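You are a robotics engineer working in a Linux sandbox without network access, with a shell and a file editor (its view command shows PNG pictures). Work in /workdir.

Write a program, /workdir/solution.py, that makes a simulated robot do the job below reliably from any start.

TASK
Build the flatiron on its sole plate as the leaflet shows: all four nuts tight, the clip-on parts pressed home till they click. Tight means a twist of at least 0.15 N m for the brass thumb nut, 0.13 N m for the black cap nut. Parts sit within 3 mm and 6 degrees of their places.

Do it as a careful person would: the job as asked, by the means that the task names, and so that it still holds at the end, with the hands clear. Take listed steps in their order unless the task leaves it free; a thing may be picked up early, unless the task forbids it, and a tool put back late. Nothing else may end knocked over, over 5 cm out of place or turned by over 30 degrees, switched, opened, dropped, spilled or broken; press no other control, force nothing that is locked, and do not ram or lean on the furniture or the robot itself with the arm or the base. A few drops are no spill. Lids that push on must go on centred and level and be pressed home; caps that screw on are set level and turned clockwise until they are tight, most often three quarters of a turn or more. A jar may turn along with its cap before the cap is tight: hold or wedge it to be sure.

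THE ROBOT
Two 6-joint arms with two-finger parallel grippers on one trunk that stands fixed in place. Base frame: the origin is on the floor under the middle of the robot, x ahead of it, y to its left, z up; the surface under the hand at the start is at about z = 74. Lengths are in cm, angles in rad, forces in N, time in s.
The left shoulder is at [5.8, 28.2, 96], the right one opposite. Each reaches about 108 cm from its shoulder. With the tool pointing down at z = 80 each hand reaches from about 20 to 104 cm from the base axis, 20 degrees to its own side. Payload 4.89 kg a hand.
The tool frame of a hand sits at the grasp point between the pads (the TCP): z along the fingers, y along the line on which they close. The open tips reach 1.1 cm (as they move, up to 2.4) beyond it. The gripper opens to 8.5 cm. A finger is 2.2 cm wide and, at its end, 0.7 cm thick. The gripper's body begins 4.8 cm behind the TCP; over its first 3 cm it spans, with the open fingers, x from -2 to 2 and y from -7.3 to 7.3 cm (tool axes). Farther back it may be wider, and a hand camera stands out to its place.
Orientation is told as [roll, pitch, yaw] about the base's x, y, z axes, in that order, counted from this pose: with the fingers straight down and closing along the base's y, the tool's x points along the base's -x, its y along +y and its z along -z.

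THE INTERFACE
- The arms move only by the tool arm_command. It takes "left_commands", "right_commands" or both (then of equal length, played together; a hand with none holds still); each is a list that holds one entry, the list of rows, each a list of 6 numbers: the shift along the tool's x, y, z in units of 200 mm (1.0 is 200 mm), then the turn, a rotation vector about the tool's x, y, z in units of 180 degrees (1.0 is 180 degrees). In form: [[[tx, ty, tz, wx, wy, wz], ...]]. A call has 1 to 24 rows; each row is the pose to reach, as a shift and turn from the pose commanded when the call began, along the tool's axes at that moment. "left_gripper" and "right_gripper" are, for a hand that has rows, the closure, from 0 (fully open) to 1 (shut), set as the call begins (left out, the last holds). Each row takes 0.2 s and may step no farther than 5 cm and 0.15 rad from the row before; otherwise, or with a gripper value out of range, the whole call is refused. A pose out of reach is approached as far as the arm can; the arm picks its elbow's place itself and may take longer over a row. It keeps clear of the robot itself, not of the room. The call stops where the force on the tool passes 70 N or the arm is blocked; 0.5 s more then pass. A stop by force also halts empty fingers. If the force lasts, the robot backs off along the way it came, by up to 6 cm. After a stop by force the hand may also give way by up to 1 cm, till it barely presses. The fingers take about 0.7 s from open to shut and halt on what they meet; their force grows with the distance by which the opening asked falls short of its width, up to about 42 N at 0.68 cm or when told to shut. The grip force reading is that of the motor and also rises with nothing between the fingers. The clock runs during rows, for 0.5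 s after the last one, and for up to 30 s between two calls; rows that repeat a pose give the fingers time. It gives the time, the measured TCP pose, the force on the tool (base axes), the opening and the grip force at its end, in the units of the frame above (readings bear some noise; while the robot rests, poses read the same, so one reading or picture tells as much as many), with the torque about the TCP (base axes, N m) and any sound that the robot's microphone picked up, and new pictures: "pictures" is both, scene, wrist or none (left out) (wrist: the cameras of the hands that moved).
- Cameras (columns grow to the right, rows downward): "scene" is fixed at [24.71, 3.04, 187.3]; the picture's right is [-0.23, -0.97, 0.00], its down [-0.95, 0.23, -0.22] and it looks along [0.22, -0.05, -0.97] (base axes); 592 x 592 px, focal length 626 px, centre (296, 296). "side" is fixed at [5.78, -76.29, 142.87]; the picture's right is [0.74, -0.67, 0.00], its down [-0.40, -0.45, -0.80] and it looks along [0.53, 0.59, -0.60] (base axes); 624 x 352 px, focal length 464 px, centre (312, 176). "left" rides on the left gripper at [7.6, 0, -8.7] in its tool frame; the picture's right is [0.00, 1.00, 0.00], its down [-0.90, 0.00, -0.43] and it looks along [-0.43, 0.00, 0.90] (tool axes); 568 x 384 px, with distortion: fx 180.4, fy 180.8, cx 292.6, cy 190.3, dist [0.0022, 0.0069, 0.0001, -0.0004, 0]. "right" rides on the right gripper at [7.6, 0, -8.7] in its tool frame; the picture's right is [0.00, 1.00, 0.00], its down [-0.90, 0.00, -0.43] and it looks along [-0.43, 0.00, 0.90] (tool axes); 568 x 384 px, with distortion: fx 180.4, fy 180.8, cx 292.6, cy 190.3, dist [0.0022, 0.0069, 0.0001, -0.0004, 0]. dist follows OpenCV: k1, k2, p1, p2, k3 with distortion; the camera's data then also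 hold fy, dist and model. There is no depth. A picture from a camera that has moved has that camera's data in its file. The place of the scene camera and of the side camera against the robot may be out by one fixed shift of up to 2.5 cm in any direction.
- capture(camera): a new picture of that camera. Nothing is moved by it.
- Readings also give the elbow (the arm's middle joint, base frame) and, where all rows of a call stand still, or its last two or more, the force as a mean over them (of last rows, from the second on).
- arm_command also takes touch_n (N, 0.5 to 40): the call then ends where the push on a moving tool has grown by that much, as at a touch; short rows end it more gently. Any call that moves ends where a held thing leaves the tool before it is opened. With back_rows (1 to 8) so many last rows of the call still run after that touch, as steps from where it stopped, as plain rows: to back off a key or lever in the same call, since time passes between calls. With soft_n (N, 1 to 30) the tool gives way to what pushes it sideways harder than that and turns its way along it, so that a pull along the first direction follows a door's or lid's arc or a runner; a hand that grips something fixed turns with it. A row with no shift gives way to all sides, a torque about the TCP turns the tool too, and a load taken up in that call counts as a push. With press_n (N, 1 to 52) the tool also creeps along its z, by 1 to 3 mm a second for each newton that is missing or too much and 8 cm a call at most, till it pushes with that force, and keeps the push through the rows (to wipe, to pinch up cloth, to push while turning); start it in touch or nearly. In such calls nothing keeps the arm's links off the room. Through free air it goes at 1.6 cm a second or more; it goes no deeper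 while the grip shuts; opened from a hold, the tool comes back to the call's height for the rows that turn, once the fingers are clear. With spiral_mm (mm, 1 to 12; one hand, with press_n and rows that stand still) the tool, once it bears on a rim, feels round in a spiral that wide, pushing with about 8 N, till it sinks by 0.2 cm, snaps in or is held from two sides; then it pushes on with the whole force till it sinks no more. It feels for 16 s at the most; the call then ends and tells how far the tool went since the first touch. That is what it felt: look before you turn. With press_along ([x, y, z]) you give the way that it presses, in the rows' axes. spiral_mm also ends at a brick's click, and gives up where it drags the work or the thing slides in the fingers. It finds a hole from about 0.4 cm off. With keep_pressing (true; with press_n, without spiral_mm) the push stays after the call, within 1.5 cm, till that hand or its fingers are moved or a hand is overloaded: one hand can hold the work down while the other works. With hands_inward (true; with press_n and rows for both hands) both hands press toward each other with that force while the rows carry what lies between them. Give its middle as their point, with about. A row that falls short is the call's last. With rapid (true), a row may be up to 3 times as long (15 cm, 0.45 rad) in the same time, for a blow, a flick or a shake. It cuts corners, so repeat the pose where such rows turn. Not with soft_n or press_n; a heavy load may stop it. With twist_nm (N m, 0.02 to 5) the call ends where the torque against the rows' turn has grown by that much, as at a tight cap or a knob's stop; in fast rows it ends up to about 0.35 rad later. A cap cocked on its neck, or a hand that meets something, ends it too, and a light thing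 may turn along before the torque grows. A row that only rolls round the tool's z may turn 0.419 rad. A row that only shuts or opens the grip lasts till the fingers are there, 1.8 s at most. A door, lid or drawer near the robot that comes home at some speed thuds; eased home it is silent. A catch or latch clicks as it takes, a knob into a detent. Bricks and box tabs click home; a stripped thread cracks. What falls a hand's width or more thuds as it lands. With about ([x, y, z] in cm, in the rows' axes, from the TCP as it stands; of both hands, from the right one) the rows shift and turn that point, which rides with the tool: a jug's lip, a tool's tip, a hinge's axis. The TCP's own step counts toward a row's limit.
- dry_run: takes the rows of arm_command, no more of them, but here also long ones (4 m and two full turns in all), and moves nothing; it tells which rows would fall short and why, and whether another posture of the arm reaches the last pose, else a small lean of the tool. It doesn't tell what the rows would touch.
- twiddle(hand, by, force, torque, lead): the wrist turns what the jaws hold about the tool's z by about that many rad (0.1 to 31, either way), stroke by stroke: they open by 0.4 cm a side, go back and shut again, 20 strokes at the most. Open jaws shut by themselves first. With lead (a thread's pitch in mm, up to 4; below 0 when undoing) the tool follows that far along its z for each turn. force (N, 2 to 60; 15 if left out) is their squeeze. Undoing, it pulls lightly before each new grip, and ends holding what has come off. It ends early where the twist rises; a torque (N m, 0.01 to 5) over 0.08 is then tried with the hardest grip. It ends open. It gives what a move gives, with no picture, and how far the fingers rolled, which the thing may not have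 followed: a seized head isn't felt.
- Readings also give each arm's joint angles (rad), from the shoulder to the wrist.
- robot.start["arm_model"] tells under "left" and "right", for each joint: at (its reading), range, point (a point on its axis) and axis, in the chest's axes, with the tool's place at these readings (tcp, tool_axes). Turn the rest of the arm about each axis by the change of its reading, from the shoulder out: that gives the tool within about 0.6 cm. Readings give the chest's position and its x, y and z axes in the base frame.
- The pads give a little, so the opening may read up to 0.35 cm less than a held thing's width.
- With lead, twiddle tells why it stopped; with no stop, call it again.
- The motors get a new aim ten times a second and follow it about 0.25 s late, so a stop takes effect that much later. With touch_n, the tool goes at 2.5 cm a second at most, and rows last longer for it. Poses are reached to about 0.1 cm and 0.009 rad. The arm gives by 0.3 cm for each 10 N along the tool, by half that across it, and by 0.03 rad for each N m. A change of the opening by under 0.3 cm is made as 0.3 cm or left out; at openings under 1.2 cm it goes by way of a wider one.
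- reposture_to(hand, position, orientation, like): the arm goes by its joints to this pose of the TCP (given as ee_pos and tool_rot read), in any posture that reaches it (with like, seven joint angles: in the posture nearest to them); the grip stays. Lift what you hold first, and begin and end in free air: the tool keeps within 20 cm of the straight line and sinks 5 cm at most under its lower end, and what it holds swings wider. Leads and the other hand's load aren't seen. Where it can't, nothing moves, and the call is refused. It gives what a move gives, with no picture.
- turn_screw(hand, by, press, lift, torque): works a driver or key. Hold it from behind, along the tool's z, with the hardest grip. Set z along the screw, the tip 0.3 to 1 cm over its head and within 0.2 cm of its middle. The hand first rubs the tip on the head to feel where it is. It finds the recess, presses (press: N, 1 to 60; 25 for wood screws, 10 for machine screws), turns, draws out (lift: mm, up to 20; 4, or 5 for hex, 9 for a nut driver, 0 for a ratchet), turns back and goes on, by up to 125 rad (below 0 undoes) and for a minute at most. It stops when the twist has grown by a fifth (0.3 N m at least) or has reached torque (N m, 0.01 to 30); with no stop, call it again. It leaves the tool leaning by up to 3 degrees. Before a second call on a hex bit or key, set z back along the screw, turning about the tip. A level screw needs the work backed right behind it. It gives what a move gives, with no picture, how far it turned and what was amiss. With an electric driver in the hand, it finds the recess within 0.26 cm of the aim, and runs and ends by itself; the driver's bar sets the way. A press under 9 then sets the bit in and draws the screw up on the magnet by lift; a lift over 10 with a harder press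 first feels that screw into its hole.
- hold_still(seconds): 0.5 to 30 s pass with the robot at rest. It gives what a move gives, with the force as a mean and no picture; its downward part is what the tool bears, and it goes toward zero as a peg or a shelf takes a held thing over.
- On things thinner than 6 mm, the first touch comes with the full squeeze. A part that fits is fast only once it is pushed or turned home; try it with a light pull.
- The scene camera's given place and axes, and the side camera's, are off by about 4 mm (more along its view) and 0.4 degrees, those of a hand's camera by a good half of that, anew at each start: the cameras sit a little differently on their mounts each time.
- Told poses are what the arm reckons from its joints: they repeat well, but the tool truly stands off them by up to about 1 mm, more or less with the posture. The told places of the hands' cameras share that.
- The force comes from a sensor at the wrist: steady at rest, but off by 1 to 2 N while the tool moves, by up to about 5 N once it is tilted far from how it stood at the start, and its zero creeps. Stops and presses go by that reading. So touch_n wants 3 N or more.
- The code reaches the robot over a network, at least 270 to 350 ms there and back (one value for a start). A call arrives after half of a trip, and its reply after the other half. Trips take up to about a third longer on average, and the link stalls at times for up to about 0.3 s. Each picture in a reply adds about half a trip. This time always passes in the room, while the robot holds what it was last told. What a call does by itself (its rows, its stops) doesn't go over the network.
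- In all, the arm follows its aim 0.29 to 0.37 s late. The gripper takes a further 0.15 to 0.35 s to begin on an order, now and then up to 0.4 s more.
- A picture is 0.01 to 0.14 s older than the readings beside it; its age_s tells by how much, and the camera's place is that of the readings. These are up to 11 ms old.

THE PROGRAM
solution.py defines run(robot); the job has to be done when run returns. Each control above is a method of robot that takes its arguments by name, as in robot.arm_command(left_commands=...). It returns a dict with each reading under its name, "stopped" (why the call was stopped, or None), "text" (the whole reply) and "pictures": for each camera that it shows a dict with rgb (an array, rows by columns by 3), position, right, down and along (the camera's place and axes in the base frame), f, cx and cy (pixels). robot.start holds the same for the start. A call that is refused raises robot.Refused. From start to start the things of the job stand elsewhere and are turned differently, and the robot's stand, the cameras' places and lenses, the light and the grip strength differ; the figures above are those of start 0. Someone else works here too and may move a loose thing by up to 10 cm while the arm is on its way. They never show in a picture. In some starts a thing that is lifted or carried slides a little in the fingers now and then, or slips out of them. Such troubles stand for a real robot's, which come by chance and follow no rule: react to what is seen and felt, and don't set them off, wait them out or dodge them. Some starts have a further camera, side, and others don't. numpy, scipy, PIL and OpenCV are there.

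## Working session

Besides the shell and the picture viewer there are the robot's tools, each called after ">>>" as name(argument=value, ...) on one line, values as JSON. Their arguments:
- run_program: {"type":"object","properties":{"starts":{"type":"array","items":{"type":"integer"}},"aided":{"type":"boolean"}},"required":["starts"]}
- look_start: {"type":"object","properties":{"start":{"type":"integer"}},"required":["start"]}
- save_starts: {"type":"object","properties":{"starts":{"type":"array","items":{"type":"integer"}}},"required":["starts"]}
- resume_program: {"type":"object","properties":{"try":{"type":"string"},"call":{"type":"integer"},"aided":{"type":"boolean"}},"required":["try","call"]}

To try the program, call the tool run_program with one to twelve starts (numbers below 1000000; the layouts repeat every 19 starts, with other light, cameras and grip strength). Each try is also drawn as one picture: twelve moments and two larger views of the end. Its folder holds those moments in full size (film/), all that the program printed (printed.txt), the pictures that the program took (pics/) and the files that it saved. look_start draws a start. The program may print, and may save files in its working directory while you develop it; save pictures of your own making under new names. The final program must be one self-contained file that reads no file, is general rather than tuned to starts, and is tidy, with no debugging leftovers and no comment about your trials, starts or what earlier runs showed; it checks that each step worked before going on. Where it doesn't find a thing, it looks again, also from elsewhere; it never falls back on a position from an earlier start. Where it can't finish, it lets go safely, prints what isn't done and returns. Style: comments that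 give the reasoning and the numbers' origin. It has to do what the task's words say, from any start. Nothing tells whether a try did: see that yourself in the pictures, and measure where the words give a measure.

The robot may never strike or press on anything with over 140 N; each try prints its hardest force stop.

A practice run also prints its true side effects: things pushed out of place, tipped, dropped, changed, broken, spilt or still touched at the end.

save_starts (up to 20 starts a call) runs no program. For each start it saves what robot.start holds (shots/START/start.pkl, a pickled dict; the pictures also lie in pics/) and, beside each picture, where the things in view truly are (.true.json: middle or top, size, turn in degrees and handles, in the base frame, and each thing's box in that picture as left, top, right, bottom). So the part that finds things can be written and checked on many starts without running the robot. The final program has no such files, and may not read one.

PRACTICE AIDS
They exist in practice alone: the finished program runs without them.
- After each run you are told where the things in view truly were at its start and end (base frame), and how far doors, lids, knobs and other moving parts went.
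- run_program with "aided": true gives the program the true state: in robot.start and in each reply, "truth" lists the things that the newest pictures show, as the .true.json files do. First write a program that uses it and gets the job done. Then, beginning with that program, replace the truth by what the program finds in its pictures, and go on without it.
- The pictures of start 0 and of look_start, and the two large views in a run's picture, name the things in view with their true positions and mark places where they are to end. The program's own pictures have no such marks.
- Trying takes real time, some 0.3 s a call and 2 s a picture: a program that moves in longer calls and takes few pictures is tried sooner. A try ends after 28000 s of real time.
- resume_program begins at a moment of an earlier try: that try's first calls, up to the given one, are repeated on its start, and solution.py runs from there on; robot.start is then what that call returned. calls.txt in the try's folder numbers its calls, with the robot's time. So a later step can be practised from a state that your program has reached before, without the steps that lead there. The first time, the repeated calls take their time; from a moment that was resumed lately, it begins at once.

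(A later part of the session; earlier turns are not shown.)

```bash
cd /workdir; cat src/d_find.py
```

```text
# ----------------------------------------------------------------------------
# Finding parts: silhouettes on a chart of colour likeness first, then edges
# ----------------------------------------------------------------------------

class Thing:
    """A part where it was last seen."""

    def __init__(self, kind, T, score=1.0):
        self.kind, self.T, self.score = kind, T, score

    @property
    def centre(self):
        return carry(self.T, self.kind.shape.middle)

    @property
    def cloud(self):
        return carry(self.T, self.kind.shape.cloud)

    @property
    def screen(self):
        return self.kind.shape, self.T

    def distance(self, other):
        return self.kind.shape.distance(carry(inv(self.T), other.cloud)).min()

    def lies_on(self, other):
        """Whether this part would be lifted along with the other one."""
        if other is self or self.distance(other) > 0.6:
            return False
        cloud = carry(inv(self.T), other.cloud)
        inside = [self.kind.shape.distance(cloud + z * self.T[2, :3]) < -0.1 for z in (0, 0.6, 1.2, 1.8)]
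        return np.any(inside, axis=0).sum() > 2 * inside[0].sum() + 3


class Ground:
    """The heights of what a part may rest on, in cells of 0.25 cm."""

    def __init__(self, board, things=()):
        self.board = board
        self.heights = np.full((480, 640), TABLE_TOP, np.float32)
        pieces = [carry(board, p) for p in BOARD.shape.pieces + FITTINGS.pieces]
        for points in pieces:
            outline = cv2.convexHull(self.cells(points)[:, ::-1].astype(np.int32))
            cv2.fillConvexPoly(self.heights, outline, float(points[:, 2].max()))
        self.heights[:4 * 18] = 81  # the beam that bears the robot's arms
        if things:
            cloud = np.vstack([thing.cloud for thing in things])
            np.maximum.at(self.heights, tuple(self.cells(cloud).T), cloud[:, 2])
            self.heights = cv2.morphologyEx(self.heights, cv2.MORPH_CLOSE, np.ones((3, 3)))
        self.widened = {0: self.heights}

    def cells(self, points):
        return np.clip(np.rint(points[..., :2] * 4 + (0, 320)).astype(int), 0, (479, 639))

    def under(self, points, margin=0):
        """The greatest height within a margin of each point."""
        if margin not in self.widened:
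            disc = cv2.getStructuringElement(cv2.MORPH_ELLIPSE, (int(8 * margin) + 1,) * 2)
            self.widened[margin] = cv2.dilate(self.heights, disc)
        cells = self.cells(points)
        return self.widened[margin][cells[..., 0], cells[..., 1]]

    def is_flat(self, points):
        return self.under(points, 0.5).max() - self.under(points).min() < 0.1

    def overlap(self, points, margin=0):
        """How far the points would have to be lifted to be clear; below 0 if they are."""
        return (self.under(points, margin) - points[:, 2]).max()

    def headroom(self, points):
        """The lift that lets the points pass safely, also over a part 3.5 cm high that someone has moved."""
        return max(self.overlap(points, 2.0) + 1.5, BOARD_TOP + 4.2 - points[:, 2].min())

    def settle(self, shape, T, tips=(0.05, 0.1, 0.17, 0.25, 0.35, 0.48, 0.6)):
        """The pose in which the part comes to rest here: tipped whichever way lets its weight sink lowest."""
        turns = [(0, 0, 0)] + [(t * np.cos(a), t * np.sin(a), 0) for t in tips for a in np.arange(12) * PI / 6]
        turns = Rotation.from_rotvec(turns).as_matrix()
        centre = carry(T, shape.centroid)
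        points = carry(T, shape.points[::len(shape.points) // 250 + 1]) - centre
        points = points @ turns.transpose(0, 2, 1) + centre
        lifts = (self.under(points) - points[..., 2]).max(1)
        best = np.argmin(lifts + 0.1 * np.arccos(np.minimum(turns[:, 2, 2], 1)))
        return pose(centre + lifts[best] * EZ, turns[best]) @ pose(-centre) @ T


def chart_step(kind):
    return 0.4 if kind.large else 0.2


@functools.cache
def silhouettes(kind, rest):
    """For each heading of a part lying in that way: its turn, and per paint a kernel that weighs the
    silhouette against a rim about it."""
    shape, step, lying = kind.shape, chart_step(kind), kind.rests[rest]
    half = int(shape.radius / step) + 5
    standing = abs(lying[2, 2]) > 0.5
    count = 36 if kind.large else 24 if shape.radius > 1.5 else 12
    if standing:
        count = 1 if kind.spin == 0 or kind is DIAL else count // kind.spin
    found = []
    for k in range(count):
        turn = turned(z=k * 2 * PI / count / (max(kind.spin, 1) if standing else 1)) @ lying
        owner = np.zeros((8 * half + 4,) * 2, np.uint8)
        pieces = [carry(turn, points - shape.middle) for points in shape.pieces]
        for n in np.argsort([points[:, 2].max() for points in pieces]):
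            cells = 4 * (pieces[n][:, 1::-1] / step + half) + 1.5
            outline = cv2.convexHull(np.rint(cells).astype(np.int32))
            cv2.fillConvexPoly(owner, outline, min(int(n) + 1, len(kind.paints)))
        masks = [cv2.resize(np.float32(owner == n + 1), (2 * half + 1,) * 2, interpolation=cv2.INTER_AREA)
                 for n in range(len(kind.paints))]
        kernels = []
        for mask in masks:
            rim = cv2.dilate(mask, cv2.getStructuringElement(cv2.MORPH_ELLIPSE, (7, 7))) - mask
            kernels.append((mask / mask.sum() - rim / rim.sum()) / len(masks))
        found.append((turn, kernels))
    return found


def standing_out(view, paint, board):
    """The likeness to a paint, less what the bare board or the table round it has anyway."""
    like = view.likeness(paint)
    grid = np.mgrid[-19.5:20:1.5, -46.5:47:1.5, 0:1].reshape(3, -1).T
    beyond = np.maximum(np.abs(grid[:, 0]) - 17, np.abs(grid[:, 1]) - 43)
    levels = []
    for points in (grid[beyond < 0], grid[beyond > 1.5]):
        points = carry(board, points)
        points = points[view.sees(points)]
        levels.append(np.median(lookup(like, view.project(points))) if len(points) > 5 else 0)
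    off_board = view.uncovered([(BOARD.shape, board)], grown=1)
    return like - np.float32(levels[0] + (levels[1] - levels[0]) * off_board)


class Charts:
    """Lays the views' likeness to a kind's paints out flat, near the top of its bulk, and matches silhouettes."""

    def __init__(self, kind, views, ground, known):
        self.kind, self.views, self.ground = kind, views, ground
        self.free = [np.pad(view.uncovered(known)[1:-1, 1:-1], 1) for view in views]
        self.images = [[standing_out(view, paint, ground.board) for paint in kind.paints] for view in views]

    def matches(self, rest, centre, half):
        """The cells about a centre, and one by one each silhouette's turn and its match at those cells."""
        kind, step = self.kind, chart_step(self.kind)
        border = len(silhouettes(kind, rest)[0][1][0]) // 2
        ticks = [c + step * np.arange(-n, n + 1) for c, n in zip(centre, np.int32(np.divide(half, step)) + border)]
        heights = carry(kind.rests[rest], kind.shape.corners - kind.shape.centroid)[:, 2]
        z = BOARD_TOP + max(min(np.ptp(heights), -2 * heights.min()), 1.4) - 0.4
        cells = np.stack(np.meshgrid(*ticks, z, indexing='ij'), -1)[:, :, 0]
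        raised = self.ground.under(cells) - BOARD_TOP
        cells[..., 2] += raised * (raised > 1)  # a part may have fallen on the iron
        weight = np.zeros(cells.shape[:2], np.float32)
        total = np.array([weight] * len(kind.paints))
        for view, free, images in zip(self.views, self.free, self.images):
            # Steep views count most, as they depend least on the height.
            height = view.eye[2] - z
            reach = np.array([-1.2, 1.2]) * height
            near = tuple(slice(*np.searchsorted(t, e + reach)) for t, e in zip(ticks, view.eye))
            uv = view.project(cells[near])
            seen = lookup(free, uv) * (height ** 2 / np.square(cells[near] - view.eye).sum(-1)) ** 2
            total[:, near[0], near[1]] += [seen * lookup(image, uv) for image in images]
            weight[near] += seen
        charts = total / np.maximum(weight, 0.25)
        inner = (slice(border, -border),) * 2
        return cells[inner], ((turn, sum(cv2.filter2D(c, -1, k) for c, k in zip(charts, kernels))[inner])
                              for turn, kernels in silhouettes(kind, rest))

    def peaks(self, centre, half, count):
        """The places where some silhouette matches best, each with how well."""
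        best = 0
        for rest in range(len(self.kind.rests)):
            cells, matches = self.matches(rest, centre, half)
            best = functools.reduce(np.maximum, (match for _, match in matches), best)
        places = []
        while len(places) < count and best.max() > 0.06:
            place = cells[np.unravel_index(best.argmax(), best.shape)][:2]
            places.append((place, best.max()))
            best[norm(cells[..., :2] - place, axis=2) < min(self.kind.shape.radius + 0.6, 4)] = 0
        return places


def nearest_views(views, point, count=3):
    showing = [view for view in views if view.sees(point[None], 10)[0]] or views
    return sorted(showing, key=lambda view: norm(view.eye - point))[:count]


def about_middle(kind, T, turn):
    return T @ pose(kind.shape.middle) @ turn @ pose(-kind.shape.middle)


def dial_turned(T, views):
    """The dial's pose turned so that its dots lie on the white ones seen, and how clearly they show."""
    angles = np.arange(180) * PI / 90
    circle = carry(T, np.c_[1.25 * np.cos(angles), 1.25 * np.sin(angles), np.full(180, 1.3)])
    if not any((view.eye - circle[0]) @ T[:3, 2] > 0 for view in views):
        return T, 0.0
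    light = sum(lookup(view.tones[..., 0], view.project(circle)) * view.sees(circle) for view in views) / len(views)
    dots = sum(np.abs(wrapped(angles + 0.56 * k)) < (0.1 + k / 60) / 1.25 for k in range(10))
    match = [np.roll(dots - dots.mean(), k) @ light / dots.sum() for k in range(180)]
    return T @ turned(z=angles[np.argmax(match)]), max(match)


def first_guesses(charts, place, views):
    """Poses on the ground near a place whose silhouettes match: the best few, and the best for each way to lie."""
    kind, ground = charts.kind, charts.ground
    found = []
    for rest in range(len(kind.rests)):
        cells, matches = charts.matches(rest, place, (1.7, 1.7) if kind.large else (0.7, 0.7))
        starts = []
        # The silhouette of a squat part says little about its heading, so all are tried.
        for turn, match in sorted(matches, key=lambda m: -m[1].max())[:4 if kind.shape.radius > 1.3 else 12]:
            T = pose(cells[np.unravel_index(match.argmax(), match.shape)]) @ turn @ pose(-kind.shape.middle)
            starts.append(ground.settle(kind.shape, T))
            if gap(T, starts[-1])[1] > 0.15:
                starts.append(ground.settle(kind.shape, T, tips=()))
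        slid = sorted((slide(kind, T, views, 0.8 if kind.large else 0.5) for T in starts), key=lambda s: -s[1])
        found += [(T, share + (k == 0)) for k, (T, share) in enumerate(slid)]
    return [T for T, _ in sorted(found, key=lambda f: -f[1])[:7]]


def identify(charts, place, known, guess=None):
    """The part's best pose near a place. One view gives no height, so then it keeps to the ground.

    With an earlier guess to be checked, the search is thorough: it also tries other tilts and heights.
    """
    kind, ground, views = charts.kind, charts.ground, nearest_views(charts.views, np.r_[place, SOLE_TOP])
    views = [view.behind((shape, T) for shape, T in known
                         if shape in (COVER.shape, HANDLE.shape, PRESSURE_PLATE.shape, DECK.shape, HEATER.shape)
                         and norm(T[:2, 3] - place) < 18) for view in views]

    def fitted(T, reaches=(5, 3, 2)):
        flat = ground.is_flat(carry(T, kind.shape.corners)) and gap(spun(kind, T), levelled(kind, T))[1] < 0.06
        slack = (0.05, 0.05, 0.5, 1, 1, 0.01) if len(views) < 2 else FLAT if flat else FREE
        T = fit(kind, T, views, slack, reaches)
        return Thing(kind, T, agreement(kind, T, views))

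    def merit(thing):
        # True holes and screws have a contrast of 0.3 to 1.4, plain faces one of less than 0.2.
        contrasts = mark_contrast(kind, thing.T, views) if kind.two_faced and kind is not DIAL else []
        return thing.score + sum(np.clip(contrast - 0.2, -0.1, 0.1) for contrast in contrasts)

    def right_way_up(thing):
        """Turned over, a part may have much the same silhouette: only holes, screws or dots tell."""
        twins = [thing.T, about_middle(kind, thing.T, UPSIDE_DOWN)]
        if kind is DIAL:
            top, clear = max((dial_turned(T, views) for T in twins), key=lambda found: found[1])
            return fitted(top if clear > 0.1 else min(twins, key=lambda T: T[2, 2]), (3, 2))
        return max(thing, fitted(twins[1], (3, 2)), key=merit) if kind.two_faced else thing

    things = [fitted(T) for T in first_guesses(charts, place, views)]
    best = max(things, key=lambda thing: thing.score)
    if guess is None:
        return nut_topped(trued(right_way_up(best), views, ground), ground.board, 0)
    tilt = 0.12 if kind.large else 0.45
    steps = np.diag([tilt, tilt, 0.5 * tilt, 0.4, 0.4, 0.5])
    others = [nudged(best.T, best.centre, np.eye(3), step) for step in (*steps, *-steps)]
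    things += map(fitted, [guess] + others + first_guesses(charts, best.centre[:2], views))
    return nut_topped(trued(max(map(right_way_up, things), key=merit), views, ground), ground.board, guess[:3, 2])


def nut_topped(thing, board, earlier):
    """A brass nut's faces look alike, yet its thread starts from one only. Its top is taken to face as it did
    earlier, or else upward, or away from the board over whose edge it has toppled."""
    outward = unit((thing.centre - board[:3, 3]) * (1 / 17 ** 2, 1 / 43 ** 2, 0))
    if thing.kind is BRASS_NUT and thing.T[:3, 2] @ (4 * earlier + EZ + 0.5 * outward) < 0:
        thing.T = about_middle(BRASS_NUT, thing.T, UPSIDE_DOWN)
    return thing


def spun(kind, T):
    """A round part turned about its own axis until its y is level."""
    if kind is FUSE:
        return T @ turned(x=np.arctan2(-T[2, 1], T[2, 2]))
    return T if kind.spin else T @ turned(z=heading(T[2]))


def levelled(kind, T):
    """The nearest pose in which the part would lie on a level top."""
    T = spun(kind, T)
    up = max((T[:3, :3] @ (rest @ twin)[2, :3] for rest in kind.rests for twin in kind.twins), key=lambda v: v[2])
    tilt = unit(np.cross(up, EZ)) * np.arccos(min(up[2], 1))
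    return nudged(T, carry(T, kind.shape.middle), np.eye(3), np.r_[tilt, 0, 0, 0])


def trued(thing, views, ground):
    """The thing laid exactly level, unless the views tell of a tilt; on flat ground they must do so clearly."""
    kind = thing.kind
    free = spun(kind, fit(kind, thing.T, views, FREE, (3, 2)) if len(views) > 1 else thing.T)
    level = fit(kind, levelled(kind, thing.T), views, FLAT, (3, 2))
    free, level = (Thing(kind, T, agreement(kind, T, views)) for T in (free, level))
    share = 0.75 if ground.is_flat(level.cloud) else 0.92 if gap(free.T, level.T)[1] < 0.28 else 1.1
    thing = level if level.score > share * free.score else free
    thing.T = shifted(thing.T, max(0, ground.under(thing.cloud).min() - thing.cloud[:, 2].min()) * EZ)
    return thing


def locate(kind, views, centre, half, ground, known, count):
    """Candidates for a part within half (x, y) of a centre, best first. Known things are left out."""
    charts = Charts(kind, views, ground, known)
    places = charts.peaks(centre, half, count)
    found = [(identify(charts, place, known), match) for k, (place, match) in enumerate(places)
             if match > 0.45 * places[0][1] or k < count - 2]
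    return [thing for thing, match in sorted(found, key=lambda f: -f[0].score * f[1] ** 0.5)]


def find_all(kinds, views, ground, fixed, mistakes):
    """One thing for each entry of kinds, as far as they show on the board or on the table round it.

    Large parts go first, and clear cases before doubtful ones; what is found no longer counts for
    the rest, so that no nut is found in the dial and no terminal block in the handle. Decoys, places
    where a part was sought in vain, and the iron's top are left out until all else has failed.
    """
    things = []
    for large, least in itertools.product((True, False), (0.6, 0.35, 0.25)):
        for kind in dict.fromkeys(kinds):
            wanted = kinds.count(kind) - sum(thing.kind is kind for thing in things)
            if kind.large != large or not wanted:
                continue
            if least > 0.3:
                known = [thing.screen for thing in things + fixed + [m for m in mistakes if m.kind is kind]]
                known += [(shape, ground.board) for shape in (BEYOND, DECOYS.get(kind)) if shape]
            else:
                known = [thing.screen for thing in things + fixed if large or not thing.kind.large]
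            found = locate(kind, views, ground.board[:2, 3] + (1, 2), (24, 50), ground, known, wanted + 3)
            things += [thing for thing in found[:wanted] if thing.score > least]
    return things


def find_sheet(views, images, corner, across, up, xs, ys):
    """The place and heading at which a flat rectangle's rim is brightest inside against outside, or None."""
    size = norm(across), norm(up)
    u, v = np.mgrid[-1.5:size[0] + 2:1.5, -1.5:size[1] + 2:1.5].reshape(2, -1) - 0.01
    depth = np.minimum(np.minimum(u, size[0] - u), np.minimum(v, size[1] - v))
    points = corner + np.outer(u, unit(across)) + np.outer(v, unit(up))
    bands = points[(depth > 0.7) & (depth < 3)][::3], points[depth < -0.7][::3]
    places = np.stack(np.meshgrid(xs, ys, 0), -1).reshape(-1, 1, 3)
    free = [np.pad(view.uncovered([], 9)[1:-1, 1:-1], 1) for view in views]
    layers = [np.dstack([image * mask, mask]) for image, mask in zip(images, free)]

    def brightness(points):
        total = sum(lookup(layer, view.project(points)) for view, layer in zip(views, layers))
        return (total[..., 0] / np.maximum(total[..., 1], 1)).mean(1)

    best, found = 0.1, None
    for yaw in np.arange(-0.24, 0.25, 0.06):
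        inside, outside = (brightness(places + carry(turned(z=yaw), band)) for band in bands)
        match = inside - outside
        if match.max() > best:
            best, found = match.max(), pose(places[match.argmax(), 0], (0, 0, yaw))
    return found


def find_board(views):
    images = [view.likeness('wood') for view in views]
    T = find_sheet(views, images, np.array([-17, -43, BOARD_TOP]), 34 * EX, 86 * EY, range(40, 85), range(-30, 31, 2))
    return None if T is None else fit(BOARD, shifted(T, BOARD_TOP * EZ), views, LEVEL, (8, 5, 3, 2))


def find_leaflet(views, board):
    """The leaflet is the patch of thin dark lines behind the board. Unseen, it is taken to stand close by."""
    images = []
    for view in views:
        lines = cv2.morphologyEx(view.tones[..., 0].copy(), cv2.MORPH_BLACKHAT, np.ones((5, 5)))
        lines *= view.uncovered([(BOARD.shape, shifted(board, (2.5, 0, 0)))], 9)
        images.append(cv2.morphologyEx(np.minimum(lines / 0.15, 1) ** 2, cv2.MORPH_CLOSE, np.ones((15, 15))))
    T = find_sheet(views, images, np.array([0.4, -20.5, TABLE_TOP + 0.8]), 41 * EY, np.array([12.7, 0, 25]),
                   board[0, 3] + np.arange(17, 36), board[1, 3] + np.arange(-30, 31, 2))
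    return shifted(board, (20, 0, TABLE_TOP - BOARD_TOP)) if T is None else shifted(T, TABLE_TOP * EZ)
```

```bash
cd /workdir; cat dev.py build.py mk.sh lg.sh t51.py; cat src/c_view.py | head -130
```

```text
"""dev: load src/*.py into one namespace, with logging helpers"""
import os; os.environ['OMP_NUM_THREADS']=os.environ['OPENBLAS_NUM_THREADS']='1'
import glob,pickle,sys,time,json,copyreg,traceback
for _f in sorted(glob.glob('/workdir/src/*.py')):
    exec(compile(open(_f).read(),_f,'exec'),globals())
cv2.setNumThreads(1)
np.set_printoptions(precision=3,suppress=True,linewidth=200)
KINDS={k.name:k for k in list(globals().values()) if isinstance(k,Kind)}
def _kind(n): return KINDS[n]
copyreg.pickle(Kind,lambda k:(_kind,(k.name,)))
BUDGET=1798736700  # wall-clock end of this practice batch
class Budget(BaseException): pass
class Proxy:
    """counts calls, logs them to log.txt"""
    now=None
    def __init__(s,robot): s._r=robot; s.n=0; s.t=0; s.start=robot.start; s.Refused=robot.Refused; Proxy.now=s; s.last=robot.start; s.f=open('log.txt','a',buffering=1)
    def __getattr__(s,name):
        def f(**k):
            if BUDGET<time.time()<BUDGET+3600: raise Budget()
            r=getattr(s._r,name)(**k); s.n+=1; s.t=r.get('t',s.t); s.last=r
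            opts={a:b for a,b in k.items() if not a.endswith('commands') and a not in('rapid','pictures')}
            extra=[l for l in r['text'].split('\n') if not l.startswith(('left_','right_','chest','t:')) and 'joints allow' not in l and 'picture' not in l.lower() and l.strip()]
            if opts or extra or name!='arm_command':
                h='left' if 'left_commands' in k or k.get('hand')=='left' else 'right'
                s.f.write(f"      [{s.n} {s.t:.0f}s] {name} {opts} -> {r.get(h+'_ee_pos')} w={r.get(h+'_gripper_width')} F={r.get(h+'_wrist_force')} M={r.get(h+'_torque')} {' | '.join(extra)}\n")
            return r
        return f
def log(*a):
    p=Proxy.now; t=' '.join(f'{x:.3f}' if isinstance(x,float) else str(x) for x in a)
    if p: p.f.write(f'[{p.n} {p.t:.0f}s] {t}\n')
    else: print(t)
def _pack(v): return dict(rgb=cv2.imencode('.png',v.rgb.astype(np.uint8))[1],f=v.focal[0],fy=v.focal[1],cx=v.centre[0]+.5,cy=v.centre[1]+.5,dist=v.lens,camera=v.camera,tool=v.tool,w=round(2*v.screens[0][0].pieces[0][:,1].min(),1))
def _unpack(p):
    v=View(dict(p,rgb=cv2.imdecode(p['rgb'],1)),p['camera'],[(fingers(p['w']),p['tool'])]); v.tool=p['tool']; return v
def keep(tag,views,*rest):
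    if Proxy.now: pickle.dump(([_pack(v) for v in views],rest),open(f'k{Proxy.now.n:04}_{tag}.pkl'.replace(' ','_'),'wb'))
def kept(f):
    v,rest=pickle.load(open(f,'rb')); return ([_unpack(p) for p in v],*rest)
def overlay(K,T,v,n=300,half=None,gam=.7,dots=True,more=()):
    S=K.shape; c=v.project(carry(T,S.middle))
    h=half or max(12,np.abs(v.project(carry(T,S.corners))-c).max()*1.25); h=min(h,250); s=n/2/h
    A=np.array([[s,0,n/2-s*c[0]],[0,s,n/2-s*c[1]]]); im=cv2.warpAffine(v.rgb[...,::-1].copy(),A,(n,n),flags=cv2.INTER_CUBIC); im=(255*(np.clip(im,0,255)/255.)**gam).astype(np.uint8)
    if dots:
      for (k,t),col in zip([(K,T),*more],[(255,255,0)]+[(255,0,255)]*9):
        for q in v.project(Edges(k,t,[v],2).points)@A[:,:2].T+A[:,2]: cv2.circle(im,(int(q[0]*16),int(q[1]*16)),12,col,-1,cv2.LINE_AA,4)
    return im
def sheet(ims,cols,out='/workdir/v/a.png'):
    ims=list(ims)+[ims[0]*0]*(-len(ims)%cols); cv2.imwrite(out,np.vstack([np.hstack(ims[i:i+cols]) for i in range(0,len(ims),cols)]))
def guarded(f):
    def run(robot):
        try: f(Proxy(robot))
        except Budget: log('BUDGET'); print('out of time')
        except Exception: log('CRASH',traceback.format_exc()); print('crash')
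    return run
def checkpoint(job,tag,*rest):
    p=Proxy.now; arms=job.bench.arms; saved=[(a.robot,a.reply) for a in arms]
    for a in arms: a.robot=None; a.reply={k:v for k,v in a.reply.items() if k not in('pictures','truth')}
    pickle.dump((job,*rest),open(f'c{p.n:04}_{tag}.pkl'.replace(' ','_'),'wb'))
    for a,(r,q) in zip(arms,saved): a.robot=r; a.reply=q
def restore(robot,run,n):
    job,*rest=pickle.load(open(glob.glob(f'/workdir/runs/{run}/c{n:04}_*.pkl')[0],'rb')); robot.n=n
    for a in job.bench.arms:
        a.robot=robot
        a.chain.highest[2:4]=np.minimum(a.chain.highest[2:4],(2.76,4.65)); a.__dict__.setdefault('clicks',0); a.chain.__dict__.setdefault('blocked',[]); job.bench.__dict__.setdefault('origin',np.eye(4)); a.parking=pose((40,66*a.sign,106))@DOWN; a.held_width=a.width
    for old,new in zip(job.steps,leaflet_steps()): keepers={k:v for k,v in old.__dict__.items() if k in('done','brought')}; old.__dict__.update(new.__dict__); old.__dict__.update(keepers)
    return (job,*rest)
def _grip(n,i): return KINDS[n].grips[i]
copyreg.pickle(Grip,lambda g:next((_grip,(k.name,k.grips.index(g))) for k in KINDS.values() if g in k.grips))
def _soft(f):
    def g(*a,**k):
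        try: return f(*a,**k)
        except Trouble: raise
        except Exception as e:
            if not Proxy.now or type(e).__name__ not in('ValueError','IndexError','LinAlgError','AttributeError','TypeError','KeyError','StopIteration','error','ZeroDivisionError','QhullError','UnboundLocalError','NameError'): raise
            log('CRASH',traceback.format_exc()); raise Trouble('crash')
    return g
Job.do=_soft(Job.do); Job.start_over=_soft(Job.start_over)
import glob,sys,shutil,os
if sys.argv[1:2]==['dev']:
    body=sys.argv[2] if len(sys.argv)>2 else 'Job(robot).run()'
    open('/workdir/solution.py','w').write("import sys; sys.path.insert(0,'/workdir')\nfrom dev import *\n@guarded\ndef run(robot):\n    "+body.replace('; ','\n    ')+"\n")
elif sys.argv[1:2]==['full']:
    d=open('/workdir/dev.py').read(); d=d[d.index('cv2.setNumThreads'):d.index('def overlay')]+d[d.index('def guarded'):d.index('def restore')]+d[d.index('def _grip'):]
    d=d.replace(d[d.index('def kept'):d.index('def guarded')],'')
    t="import os; os.environ['OMP_NUM_THREADS']=os.environ['OPENBLAS_NUM_THREADS']='1'\nimport pickle,sys,time,copyreg,traceback,types\n__name__='dev'\n"
    t+=''.join(open(f).read() for f in sorted(glob.glob('/workdir/src/*.py')))+d
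    t+="sys.modules['dev']=types.ModuleType('dev'); sys.modules['dev'].__dict__.update(globals())\n@guarded\ndef run(robot):\n    Job(robot).run()\n"
    open('/workdir/solution.py','w').write(t); compile(t,'s','exec')
else:
    t=open('/workdir/head.txt').read()+''.join(l for f in sorted(glob.glob('/workdir/src/*.py')) for l in open(f) if '#DEV' not in l)
    t+='\n\ndef run(robot):\n    Job(robot).run()\n'
    out=sys.argv[1] if sys.argv[1:] else '/workdir/solution.py'
    open(out,'w').write(t); compile(t,out,'exec')
    print(len(t.split('\n')),'lines; long:',[i+1 for i,l in enumerate(t.split('\n')) if len(l)>120])
#!/bin/bash
# mk.sh list: run the mock on two cores
a=(); b=(); i=0; for k in "$@"; do if ((i++%2)); then b+=($k); else a+=($k); fi; done
timeout 570 python mock.py "${a[@]}" > /tmp/m1.txt 2>&1 & timeout 570 python mock.py "${b[@]}" > /tmp/m2.txt 2>&1; wait; cat /tmp/m1.txt /tmp/m2.txt | sed -E 's/array//g' | cut -c1-${W:-300}
#!/bin/bash
# lg.sh RUN [from-line]: compact log
cat runs/$1*/log.txt | sed -E "s/stops so far: [0-9]+, the hardest at [0-9]+ N ?\\|? ?//" | grep -v "{} -> .*\] $" | grep -v "_gripper': " | sed -E "s/stopped in row ([0-9]+) \([a-z]+ hand\): the force on the tool changed by as much as was asked[^|]*/TOUCH row \1/; s/'press_along': \[[^]]*\]//; s/arm_command //; s/'hand': '[a-z]+', //; s/^ +/  /" | tail -n +${2:-1} | cut -c1-${W:-330}
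from dev import *
def last(run,n=9999):
    f=[f for f in sorted(glob.glob(f'runs/{run}/c*_*.pkl')) if int(f.split('/')[-1][1:5])<=n and 'lined' not in f][-1]; print(f); return pickle.load(open(f,'rb'))[0]
if __name__=='__main__':
    j=last('024_start137',330); b=j.bench; st=[s for s in j.steps if not s.done][0]; seat=j.seat(st); g=b.ground()
    print([(t.kind.name,t.T[:3,3]) for t in b.built],seat[:3,3])
    for arm in b.arms:
        for gr in fitting_grasps(FUSE):
            P=shifted(seat@gr.T,.5*EZ); c=carry(P,gripper_cloud(1.48)); d=g.under(c)-c[:,2]; print(arm.side,d.max(),carry(inv(seat),c[d.argmax()]),plan_seat(arm,g,FUSE,seat,gr))
    j=last('024_start140',735); b=j.bench; st=[s for s in j.steps if not s.done][0]; th=[t for t in b.loose if t.kind is HEEL_REST][0]
    th.T=kept(glob.glob('runs/024_start140/k0734*')[0])[1].T; g=b.ground(th); t0=time.time()
    p=plan_next(b.arms,g,th,j.seat(st)); print(time.time()-t0,p.arm.side,p.pick.tool[:3,3],p.pick.tool[:3,2])
    v=kept(glob.glob('runs/024_start140/k0738*')[0])[0][0]; T=v.tool.copy(); T[:3,3]=(79.98,-16.48,81.51); print(v.tool[:3,3],v.tool[:3,2])
    q=b.left.chain.solve(T,0); _,ax,P=b.left.chain.forward(q); print(q,P,ax,sep='\n')
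    allc=np.vstack([t.cloud for t in b.fixed]); names=np.concatenate([[t.kind.name]*len(t.cloud) for t in b.fixed])
    for a,c in ((2,3),(3,4),(4,5)):
        s=np.linspace(P[a],P[c],30); D=norm(s[:,None]-allc,axis=2); i,k=np.unravel_index(D.argmin(),D.shape); print(a,c,D.min(),i,names[k],allc[k],s[i])
    print(b.leaflet.T[:3,3])


# ----------------------------------------------------------------------------
# Pictures, and fitting shapes to their edges
# ----------------------------------------------------------------------------

# Brightness and two colour differences. Colour counts double, as shadows change it less.
CHANNELS = np.array([[1 / 3, 1 / 3, 1 / 3], [2, -2, 0], [1, 1, -2]], np.float32)


# Colours are told as the logarithms of brightness, red over green and green over blue, each less
# that of the board's wood in the same picture, which takes out exposure and cast. For each paint:
# its top faces, its side faces, and the spread about them.
TONES = np.array([[1 / 3, 1 / 3, 1 / 3], [1, -1, 0], [0, 1, -1]], np.float32)
PAINTS = {
    'wood': ((0, 0, 0), (-0.5, 0, 0), (0.3, 0.04, 0.06)),
    'copper': ((0.0, 0.045, 0.16), (-0.3, 0.03, 0.12), (0.3, 0.03, 0.055)),
    'brass': ((-0.15, 0.05, 0.58), (-0.75, 0.18, 0.75), (0.42, 0.08, 0.17)),
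    'black': ((-0.75, -0.21, -0.36), (-1.0, -0.085, -0.19), (0.23, 0.05, 0.06)),
    'dotted': ((-0.75, -0.21, -0.36), (-1.1, -0.1, -0.22), (0.27, 0.05, 0.06)),
    'iron': ((-0.16, -0.21, -0.34), (-0.5, -0.18, -0.3), (0.16, 0.04, 0.05)),
    'slate': ((0, -0.23, -0.38), (-0.35, -0.21, -0.34), (0.16, 0.03, 0.04)),
    'steel': ((0.28, -0.21, -0.33), (0.5, -0.21, -0.33), (0.13, 0.035, 0.045)),
    'cream': ((0.56, -0.2, -0.28), (0.12, -0.165, -0.24), (0.14, 0.035, 0.05)),
    'china': ((0.72, -0.22, -0.33), (0.1, -0.15, -0.26), (0.11, 0.035, 0.05)),
    'orange': ((0, 0.36, 0.31), (-0.3, 0.36, 0.35), (0.2, 0.07, 0.12)),
    'red': ((-0.28, 0.9, -0.24), (-0.65, 0.85, -0.05), (0.25, 0.2, 0.11)),
    'green': ((-0.07, -0.76, 0), (-0.45, -0.72, 0.06), (0.25, 0.14, 0.08)),
    'blue': ((-0.16, -0.49, -0.74), (-0.6, -0.36, -0.66), (0.2, 0.08, 0.1)),
}
PATTERNS = {'copper': 9, 'dotted': 5}  # pixels of zigzag or white dot that have to be bridged


def lookup(image, uv):
    """The image's values at pixel positions given in an array of any shape."""
    size = uv.shape[:-1] + image.shape[2:]
    if not uv.size:
        return np.zeros(size)
    grid = uv.reshape(-1, uv.shape[-2], 2).astype(np.float32)
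    return cv2.remap(image, grid, None, cv2.INTER_LINEAR, borderMode=cv2.BORDER_REPLICATE).reshape(size)


@functools.cache
def straightened(size, focal, centre, lens):
    """For each pixel, where a camera without distortion would show it."""
    K = np.array([[focal[0], 0, centre[0]], [0, focal[1], centre[1]], [0, 0, 1]])
    pixels = np.indices(size, np.float32)[::-1].reshape(2, -1).T
    return cv2.undistortPoints(pixels[:, None], K, np.array(lens), P=K).reshape(*size, 2)


class View:
    """A picture with its camera's pose. `screens` are (shape, pose) pairs that may hide things."""

    def __init__(self, picture, camera, screens=()):
        self.rgb = np.asarray(picture['rgb'], np.float32)
        self.focal = np.array([picture['f'], picture.get('fy', picture['f'])])
        self.centre = np.array([picture['cx'], picture['cy']]) - 0.5
        self.lens = picture.get('dist', np.zeros(5))
        self.camera = camera
        self.screens = list(screens)
        self.tones = np.log(self.rgb + 8) @ TONES.T
        self.wood = self.find_wood()
        self.likenesses = {}

    def find_wood(self):
        """The board's tone: the commonest one among the pixels of a brownish hue."""
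        tones = cv2.resize(self.tones, None, fx=0.2, fy=0.2, interpolation=cv2.INTER_AREA).reshape(-1, 3)
        wood = np.array([4.55, 0.26, 0.41], np.float32)
        for reach in (0.16, 0.08, 0.06):
            near = (norm(tones[:, 1:] - wood[1:], axis=1) < reach) & (tones[:, 0] > 3.6)
            if near.sum() > 20:
                wood = np.median(tones[near], axis=0)
        return wood

    def behind(self, screens):
        """The same picture with more screens."""
        view = copy.copy(self)
        view.screens = self.screens + list(screens)
        return view

    def likeness(self, *paints):
        """A picture of how well each pixel goes with any of the paints, from 0 to 1."""
        for paint in set(paints) - set(self.likenesses):
            for earlier in set(self.likenesses) - set(paints):
                del self.likenesses[earlier]
            top, side, spread = np.array(PAINTS[paint], np.float32)
            misfits = (np.square(self.tones - (self.wood + tone)) @ spread ** -2 for tone in (top, side))
            like = np.maximum(*(w / (1 + m / 8) ** 2 for w, m in zip((1, 0.6), misfits)))
            self.likenesses[paint] = cv2.morphologyEx(like, cv2.MORPH_CLOSE, np.ones((PATTERNS.get(paint, 1),) * 2))
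        return functools.reduce(np.maximum, (self.likenesses[paint] for paint in paints))

    @property
    def eye(self):
        return self.camera[:3, 3]

    def project(self, points):
        q = (points - self.eye) @ self.camera[:3, :3]
        xy = q[..., :2] / np.maximum(q[..., 2:], 0.1)
        x, y = np.clip(xy[..., 0], -2, 2), np.clip(xy[..., 1], -2, 2)
        k1, k2, p1, p2, _ = self.lens
        r2 = np.minimum(x * x + y * y, 4)  # the lens model holds only within the picture
        skew = np.stack([2 * p1 * x * y + p2 * (r2 + 2 * x * x), p1 * (r2 + 2 * y * y) + 2 * p2 * x * y], -1)
        return (xy * (1 + k1 * r2 + k2 * r2 * r2)[..., None] + skew) * self.focal + self.centre

    def uncovered(self, shapes, grown=3):
        """A mask that is 0 where the screens and these further (shape, pose) pairs show."""
        mask = np.ones(self.rgb.shape[:2], np.float32)
        for shape, T in self.screens + list(shapes):
            for points in shape.pieces:
                points = carry(inv(self.camera) @ T, points)
                depth = points[:, 2]
                if depth.min() < 3:  # cut off what lies behind the camera
                    a, b = np.nonzero((depth < 3)[:, None] & (depth >= 3))
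                    s = ((3 - depth[a]) / (depth[b] - depth[a]))[:, None]
                    points = np.vstack([points[depth >= 3], points[a] * (1 - s) + points[b] * s])
                if len(points):
                    pixels = points[:, :2] / points[:, 2:] * self.focal + self.centre
                    cv2.fillConvexPoly(mask, cv2.convexHull(np.rint(pixels).astype(np.int32)), 0)
        mask = lookup(mask, straightened(mask.shape, *map(tuple, (self.focal, self.centre, self.lens))))
        return cv2.erode(mask, np.ones((grown, grown)))

    def sees(self, points, border=3):
        uv = self.project(points)
        ok = ((uv > border) & (uv < np.array(self.rgb.shape[1::-1]) - 1 - border)).all(1)
        for shape, T in self.screens:
            if ok.any():
                back = inv(T)
                ok[ok] = ~shape.hides(carry(back, points[ok]), carry(back, self.eye), 0.08)
        return ok
```

```bash
cd /workdir; cat mock.py; sed -n 130,260p src/c_view.py
```

```text
"""kinematic mock: python mock.py k... (k<19 real layout; k>=19: layout k%19 with 5 random parts thrown elsewhere)"""
import dev
from dev import *
from data import KN; KN={**KN,**KINDS}
CL=pickle.load(open('cl.pkl','rb')); START=pickle.load(open('shots/0/start.pkl','rb'))
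def layout(k,rng):
    L=k%19; items=[c for c in CL if c[0]==L and c[2] is not None]
    tr=json.load(open(glob.glob(f'shots/{L}/**/*scene.true.json',recursive=True)[0])); tr=tr if isinstance(tr,list) else tr['things']
    f=[x for x in tr if x['name']=='thermal fuse'][0]['centre']; B=pose((f[0]+10.5,f[1]-2.95,BOARD_TOP))
    if k>=38: B=shifted(B,(rng.uniform(-2,5),rng.uniform(-6,6),0))
    by=B[:3,3]-(f[0]+10.5,f[1]-2.95,BOARD_TOP)
    th=[Thing(KN[c[1]],shifted(spun(KN[c[1]],c[2]),by),.9) for c in items]
    fixed=[Thing(SOLE,B@SOLE_ON_BOARD),Thing(STUDS,B@SOLE_ON_BOARD),Thing(LEAFLET,shifted(B,(22,4,-.9)))]
    def throw(kind,rest,others):
        for _ in range(999):
            T=shifted(B,(rng.uniform(-19,18),rng.uniform(-35,35),0))@turned(z=rng.uniform(-PI,PI))@rest@pose(-kind.shape.middle)
            t=Thing(kind,Ground(B).settle(kind.shape,T),.9)
            if min(t.distance(o) for o in others+fixed)>.4 and Ground(B,others+fixed).under(t.cloud,.3).max()<76: return t
    for kind in dict.fromkeys(s.kind for s in leaflet_steps()):
        while sum(t.kind is kind for t in th)<sum(s.kind is kind for s in leaflet_steps()): th.append(throw(kind,kind.rests[0],th))
    for t in th:
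        if t.kind in(FUSE,HEATER,INSULATOR,DECK):
            c=[x for x in tr if KN[x['name']] is t.kind][0]['centre']; t.T=pose(by+c,(0,0,-PI/2))@pose(-t.kind.shape.middle); continue
        if t.kind is DIAL and t.T[2,2]<0: t.T=about_middle(DIAL,t.T,UPSIDE_DOWN)
        lv=levelled(t.kind,t.T)
        if gap(lv,t.T)[1]<.07: t.T=lv
        if t.cloud[:,2].min()<75.3 and not(t.kind is HANDLE and t.T[2,2]>.9): t.T=shifted(t.T,Ground(B).overlap(carry(t.T,t.kind.shape.points))*EZ*(1 if gap(lv,t.T)[1]<.07 else .5))
    if k>=19:
        for i in rng.choice(len(th),5,replace=False):
            kind=th[i].kind; th[i]=throw(kind,kind.rests[rng.integers(len(kind.rests))],th[:i]+th[i+1:])
    return B,fixed[2],th
class Fake:
    class Refused(Exception): pass
    def __init__(s):
        s.start=START; s.r={k:v for k,v in START.items()}; s.t=0; s.n=0; s.ch={h:Chain(START['arm_model'][h],START['chest position']) for h in('left','right')}
        s.T={h:pose(START[h+'_ee_pos'])@DOWN for h in s.ch}; s.bad=[]
    def arm_command(s,**k):
        h='left' if 'left_commands' in k else 'right'; rows=k[h+'_commands'][0]; assert 1<=len(rows)<=24,len(rows)
        T0=P=s.T[h]; m=3 if k.get('rapid') else 1
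        for i,r in enumerate(rows):
            T=T0@pose(np.array(r[:3])*20,np.array(r[3:])*PI); d,a=gap(P,T); P=T
            if d>5*m or a>.15*m: raise s.Refused(f'row {d} {a}')
            if (i%3==0 or d>2) and d>.01 and not reach(s.ch[h],T): s.bad.append((h,T[:3,3].round(1),s.where()))
        hit='touch_n' in k and s.where().endswith('push_home')
        if 'touch_n' in k and s.where().endswith('lower') and s.nut: T=shifted(T,(.2 if s.nut.pop() else .6)*EZ); hit=True
        s.T[h]=T; s.t+=.2*len(rows)+1.1; s.n+=1
        s.r.update({h+'_ee_pos':T[:3,3],h+'_tool_rot':Rotation.from_matrix((T@DOWN)[:3,:3]).as_euler('xyz'),'stopped':'touch' if hit else None,'heard':'snap' if 'press_n' in k else None})
        if h+'_gripper' in k: s.r[h+'_gripper_width']=8.5*(1-k[h+'_gripper'])
        q=s.ch[h].solve(T,-.1)
        if q is not None: s.r[h+'_joint angles']=np.insert(q,2,0)
        return dict(s.r)
    def where(s): return '/'.join(f.name for f in traceback.extract_stack() if f.filename.endswith(('f_bench.py','h_hands.py','i_task.py')) and f.name not in('run','do','fetch'))
    def twiddle(s,**k): s.t+=90; return dict(s.r,stopped='torque asked')
def reach(ch,goal):
    j=ch.home.copy()
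    for _ in range(40):
        T,axes,points=ch.forward(j); miss=np.r_[goal[:3,3]-T[:3,3],30*np.cross(T[:3,2],goal[:3,2])]
        if norm(miss)<.05: return ((j>ch.lowest)&(j<ch.highest))[:5].all()
        J=np.c_[np.cross(axes,T[:3,3]-points),30*(axes-np.outer(axes@T[:3,2],T[:3,2]))].T[:,:5]; st=np.linalg.solve(J.T@J+np.eye(5),J.T@miss); j[:5]+=st/max(1,np.abs(st).max()/.4)
    return False
class V:
    def __init__(s,*a): s.screens=[]
    def behind(s,x): return s
def go(k,verbose=False):
    rng=np.random.default_rng(k); B,L,th=layout(k,rng); r=Fake(); out=[]
    dev.View=V; dev.fit=lambda kind,T,*a,**kw:T; dev.agreement=lambda *a:.9; dev.Charts=lambda kind,*a:kind; dev.identify=lambda c,p,kn,g:Thing(c,g,.9)
    dev.find_board=lambda v:B; dev.find_leaflet=lambda *a:L.T; dev.calibrate=lambda *a:None; dev.keep=dev.checkpoint=lambda *a:None
    def find_all(kinds,*a): return list(th) if j.bench.surveys<2 else list(j.bench.loose)
    dev.find_all=find_all
    def lg(*a):
        if a[0]=='plan': out.append(f"{cur[0]}:{a[1][0]}-{a[2][:3]}"+(f"({a[3]:.1f})" if a[3]>2 else ''))
        elif a[0].startswith(('TROUBLE','TAKEN')): out.append(f'!!{a[1]}')
    dev.log=lg; dev.print=lambda *a:None
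    def close_on(arm,w): r.r[arm.side+'_gripper_width']=arm.width=arm.held_width=w; return True
    Arm.close_on=close_on
    def put(bench,arm,st):
        PUT(bench,arm,st); t=bench.loose[-1]; t.T=Ground(B).settle(t.kind.shape,levelled(t.kind,t.T),tips=())
    dev.put_down=put; cur=['']
    def take(self,step,thing): cur[0]=thing.kind.name[:4]; r.nut=[bool(step.kind is BRASS_NUT and k>=19 and rng.random()<.4)]*bool(step.twist); return TAKE(self,step,thing)
    Job.take=take
    def aside(bench,thing): ok=ASIDE(bench,thing); out.append(f'aside[{thing.kind.name} {ok}]'); return ok
    dev.set_aside=aside
    j=Job(r); j.ATTEMPTS=4; t0=time.time(); j.run()
    short=[o for o in out if not o.endswith('-fit')]
    print(k,'OK' if all(s.done for s in j.steps) else 'FAILED',f'{r.t:.0f}s cpu {time.time()-t0:.0f}',' '.join(out if verbose else short),flush=True)
    for w in dict.fromkeys(b[2] for b in r.bad): print('   short:',w,[b[:2] for b in r.bad if b[2]==w][:2],flush=True)
    return j
PUT=dev.put_down; TAKE=Job.take; ASIDE=dev.set_aside
if __name__=='__main__':
    for k in sys.argv[1:]:
        try: go(int(k))
        except Exception: print(k,"CRASH",traceback.format_exc()[-700:]); break


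class Edges:
    """For each sample of a shape that shows in the views, the edge strength across it (half-pixel steps)."""

    def __init__(self, kind, T, views, reach):
        span = np.arange(-2 * reach - 4, 2 * reach + 5) / 2
        found = zip(*(self.read(kind, T, view, span) for view in views))
        self.index, self.outline, self.points, self.slope, self.length, profile, like = map(np.concatenate, found)
        change = profile[:, 4:] + profile[:, 3:-1] - profile[:, 1:-3] - profile[:, :-4]
        level = profile[:, :, 0].mean(1, keepdims=True) + 20
        sign = kind.shape.sign[self.index, None]
        e = np.where(sign == 0, norm(change, axis=2), np.maximum(-sign * change[..., 0], 0)) / level / 2
        lo, mid, hi = e[:, :-2], e[:, 1:-1], e[:, 2:]
        self.offsets = span[3:-3] + 0.25 * np.clip((hi - lo) / np.maximum(2 * mid - lo - hi, 1e-6), -1, 1)
        # Grain and the board's figure stay below a contrast of about 0.12.
        self.clear = mid ** 2 / (mid ** 2 + 0.12 ** 2) * (mid >= lo) * (mid > hi)
        # An outline counts fully only with the part's own colour 1.5 pixels inside it.
        self.clear *= np.where(self.outline[:, None], np.minimum(0.25 + 1.8 * like[:, :-6], 1), 1)
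        self.appeal = self.clear * mid ** 0.3

    @staticmethod
    def read(kind, T, view, span):
        """Index, outline flag, place, pixels outward per cm of shift, length and profiles of the samples."""
        shape = kind.shape
        i, outline = shape.seen_from(carry(inv(T), view.eye))
        points = carry(T, shape.points[i])
        ok = view.sees(points)
        i, outline, points = i[ok], outline[ok], points[ok]
        uv = view.project(points[:, None] + 0.01 * np.eye(4, 3, -1))
        slope = (uv[:, 1:] - uv[:, :1]) / 0.01
        along = np.einsum('ij,ijk->ik', shape.steps[i] @ T[:3, :3].T, slope)
        length = np.minimum(norm(along, axis=1), 4.0)
        along = unit(along)
        across = along[:, ::-1] * [1, -1]
        slope = np.einsum('ijk,ik->ij', slope, across)
        side = np.where((slope * (shape.outward[i] @ T[:3, :3].T)).sum(1) < 0, -1, 1)[:, None]
        line = uv[:, :1] + span[:, None] * (side * across)[:, None]
        profile = lookup(view.rgb, line + np.multiply.outer([-1, 0, 1], along)[:, :, None]).mean(0) @ CHANNELS.T
        return i, outline, points, side * slope, length, profile, lookup(view.likeness(*kind.paints), line)

    def nearest(self, width, expected=0.0):
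        """Offset (pixels) and clearness (0 to 1) of the best edge near where each sample is expected."""
        miss = (self.offsets - np.reshape(expected, (-1, 1))) / width
        best = np.argmax(self.appeal / (1 + miss ** 2), axis=1)
        rows = np.arange(len(best))
        return self.offsets[rows, best], self.clear[rows, best]

    def support(self):
        """How well the picture bears out each sample, from 0 to 1."""
        return (self.clear * np.exp(-(self.offsets / 0.9) ** 2)).max(1)

    def motion(self, centre, axes):
        """Pixels outward for each turn about the axes through the centre, and for each shift along them."""
        return np.c_[np.cross(self.points - centre, self.slope) @ axes, self.slope @ axes]


# How far a fit may move a pose: three turns (rad), then three shifts (cm).
FREE = (0.5, 0.5, 0.5, 1, 1, 1)
FLAT = (1e-4, 1e-4, 0.5, 1, 1, 0.2)
LEVEL = (1e-4, 1e-4, 0.5, 1, 1, 1e-3)


def nudged(T, centre, axes, step):
    return pose(centre + axes @ step[3:], axes @ step[:3]) @ pose(-centre) @ T


def trust(miss, width):
    """Weight of a pixel of edge; stray edges get next to none."""
    return 1 / (1 + (2 * miss / width) ** 2) ** 2


def fit(kind, T, views, slack=FREE, reaches=(6, 3, 2), axes=np.eye(3)):
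    """Moves the pose until the shape's edges lie on those in the views, searching ever closer."""
    stiffness = np.diag(1 / np.square(slack))
    moved = np.zeros(6)
    for reach in reaches:
        edges = Edges(kind, T, views, reach)
        centre = carry(T, kind.shape.middle)
        J = edges.motion(centre, axes)
        step = np.zeros(6)
        for width in reach * np.array([0.9, 0.65, 0.45]):
            offset, clear = edges.nearest(width, J @ step)
            weight = clear * edges.length * trust(offset - J @ step, width) / width
            step = np.linalg.solve(J.T @ (J * weight[:, None]) + stiffness, J.T @ (weight * offset) - stiffness @ moved)
        T = nudged(T, centre, axes, step)
        moved += step
    return T


def slide(kind, T, views, far, reach=10):
    """Tries a grid of shifts and small turns and gives the pose under which most edges are met, and their share."""
    edges = Edges(kind, T, views, reach)
    if not edges.outline.any():
        return T, 0.0
    centre = carry(T, kind.shape.middle)
    some = slice(None, None, len(edges.index) // 150 + 1)
    shifts = np.linspace(-far, far, 9)
    turns = (-0.1, -0.05, 0, 0.05, 0.1) if kind.large else (0,)
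    lifts = (-0.5, -0.25, 0, 0.25, 0.5) if len(views) > 1 else (0,)
    steps = np.stack(np.meshgrid(0, 0, turns, shifts, shifts, lifts), -1).reshape(-1, 6)
    near = cv2.dilate(edges.clear[some], np.ones((1, 3)))
    near = np.pad(cv2.blur(near, (3, 1)), ((0, 0), (1, 1)))
    columns = np.rint(2 * edges.motion(centre, np.eye(3))[some] @ steps.T).astype(int) + near.shape[1] // 2
    length = edges.length[some]
    met = length @ np.take_along_axis(near, np.clip(columns, 0, near.shape[1] - 1), 1) / length.sum()
    return nudged(T, centre, np.eye(3), steps[met.argmax()]), met.max()


def mark_contrast(kind, T, views):
    """For each view of a hole or screw, how much darker or yellower it is than the face round it."""
    contrasts = []
    for view, (loop, normal, _) in itertools.product(views, kind.shape.marks):
        middle = loop.mean(0)
        inner, outer = (carry(T, middle + s * (loop - middle)) for s in (0.45, 1.5))
        if unit(view.eye - inner[0]) @ T[:3, :3] @ normal > 0.3 and view.sees(outer).all():
            tones = [np.median(lookup(view.tones, view.project(points)), axis=0) for points in (inner, outer)]
            contrasts.append((tones[1] - tones[0]) @ (1, 0, -1))
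    return contrasts


def agreement(kind, T, views):
    """The share of the outline that the views bear out; holes and creases add to it or take from it."""
    edges = Edges(kind, T, views, 2)
    support, outline = edges.support(), edges.outline
    marks = kind.shape.sign[edges.index] != 0
    gain = np.where(outline, support, np.where(marks, support - 0.35, 0.5 * (support - 0.2)))
    return gain @ edges.length / (edges.length[outline].sum() + 3)
```

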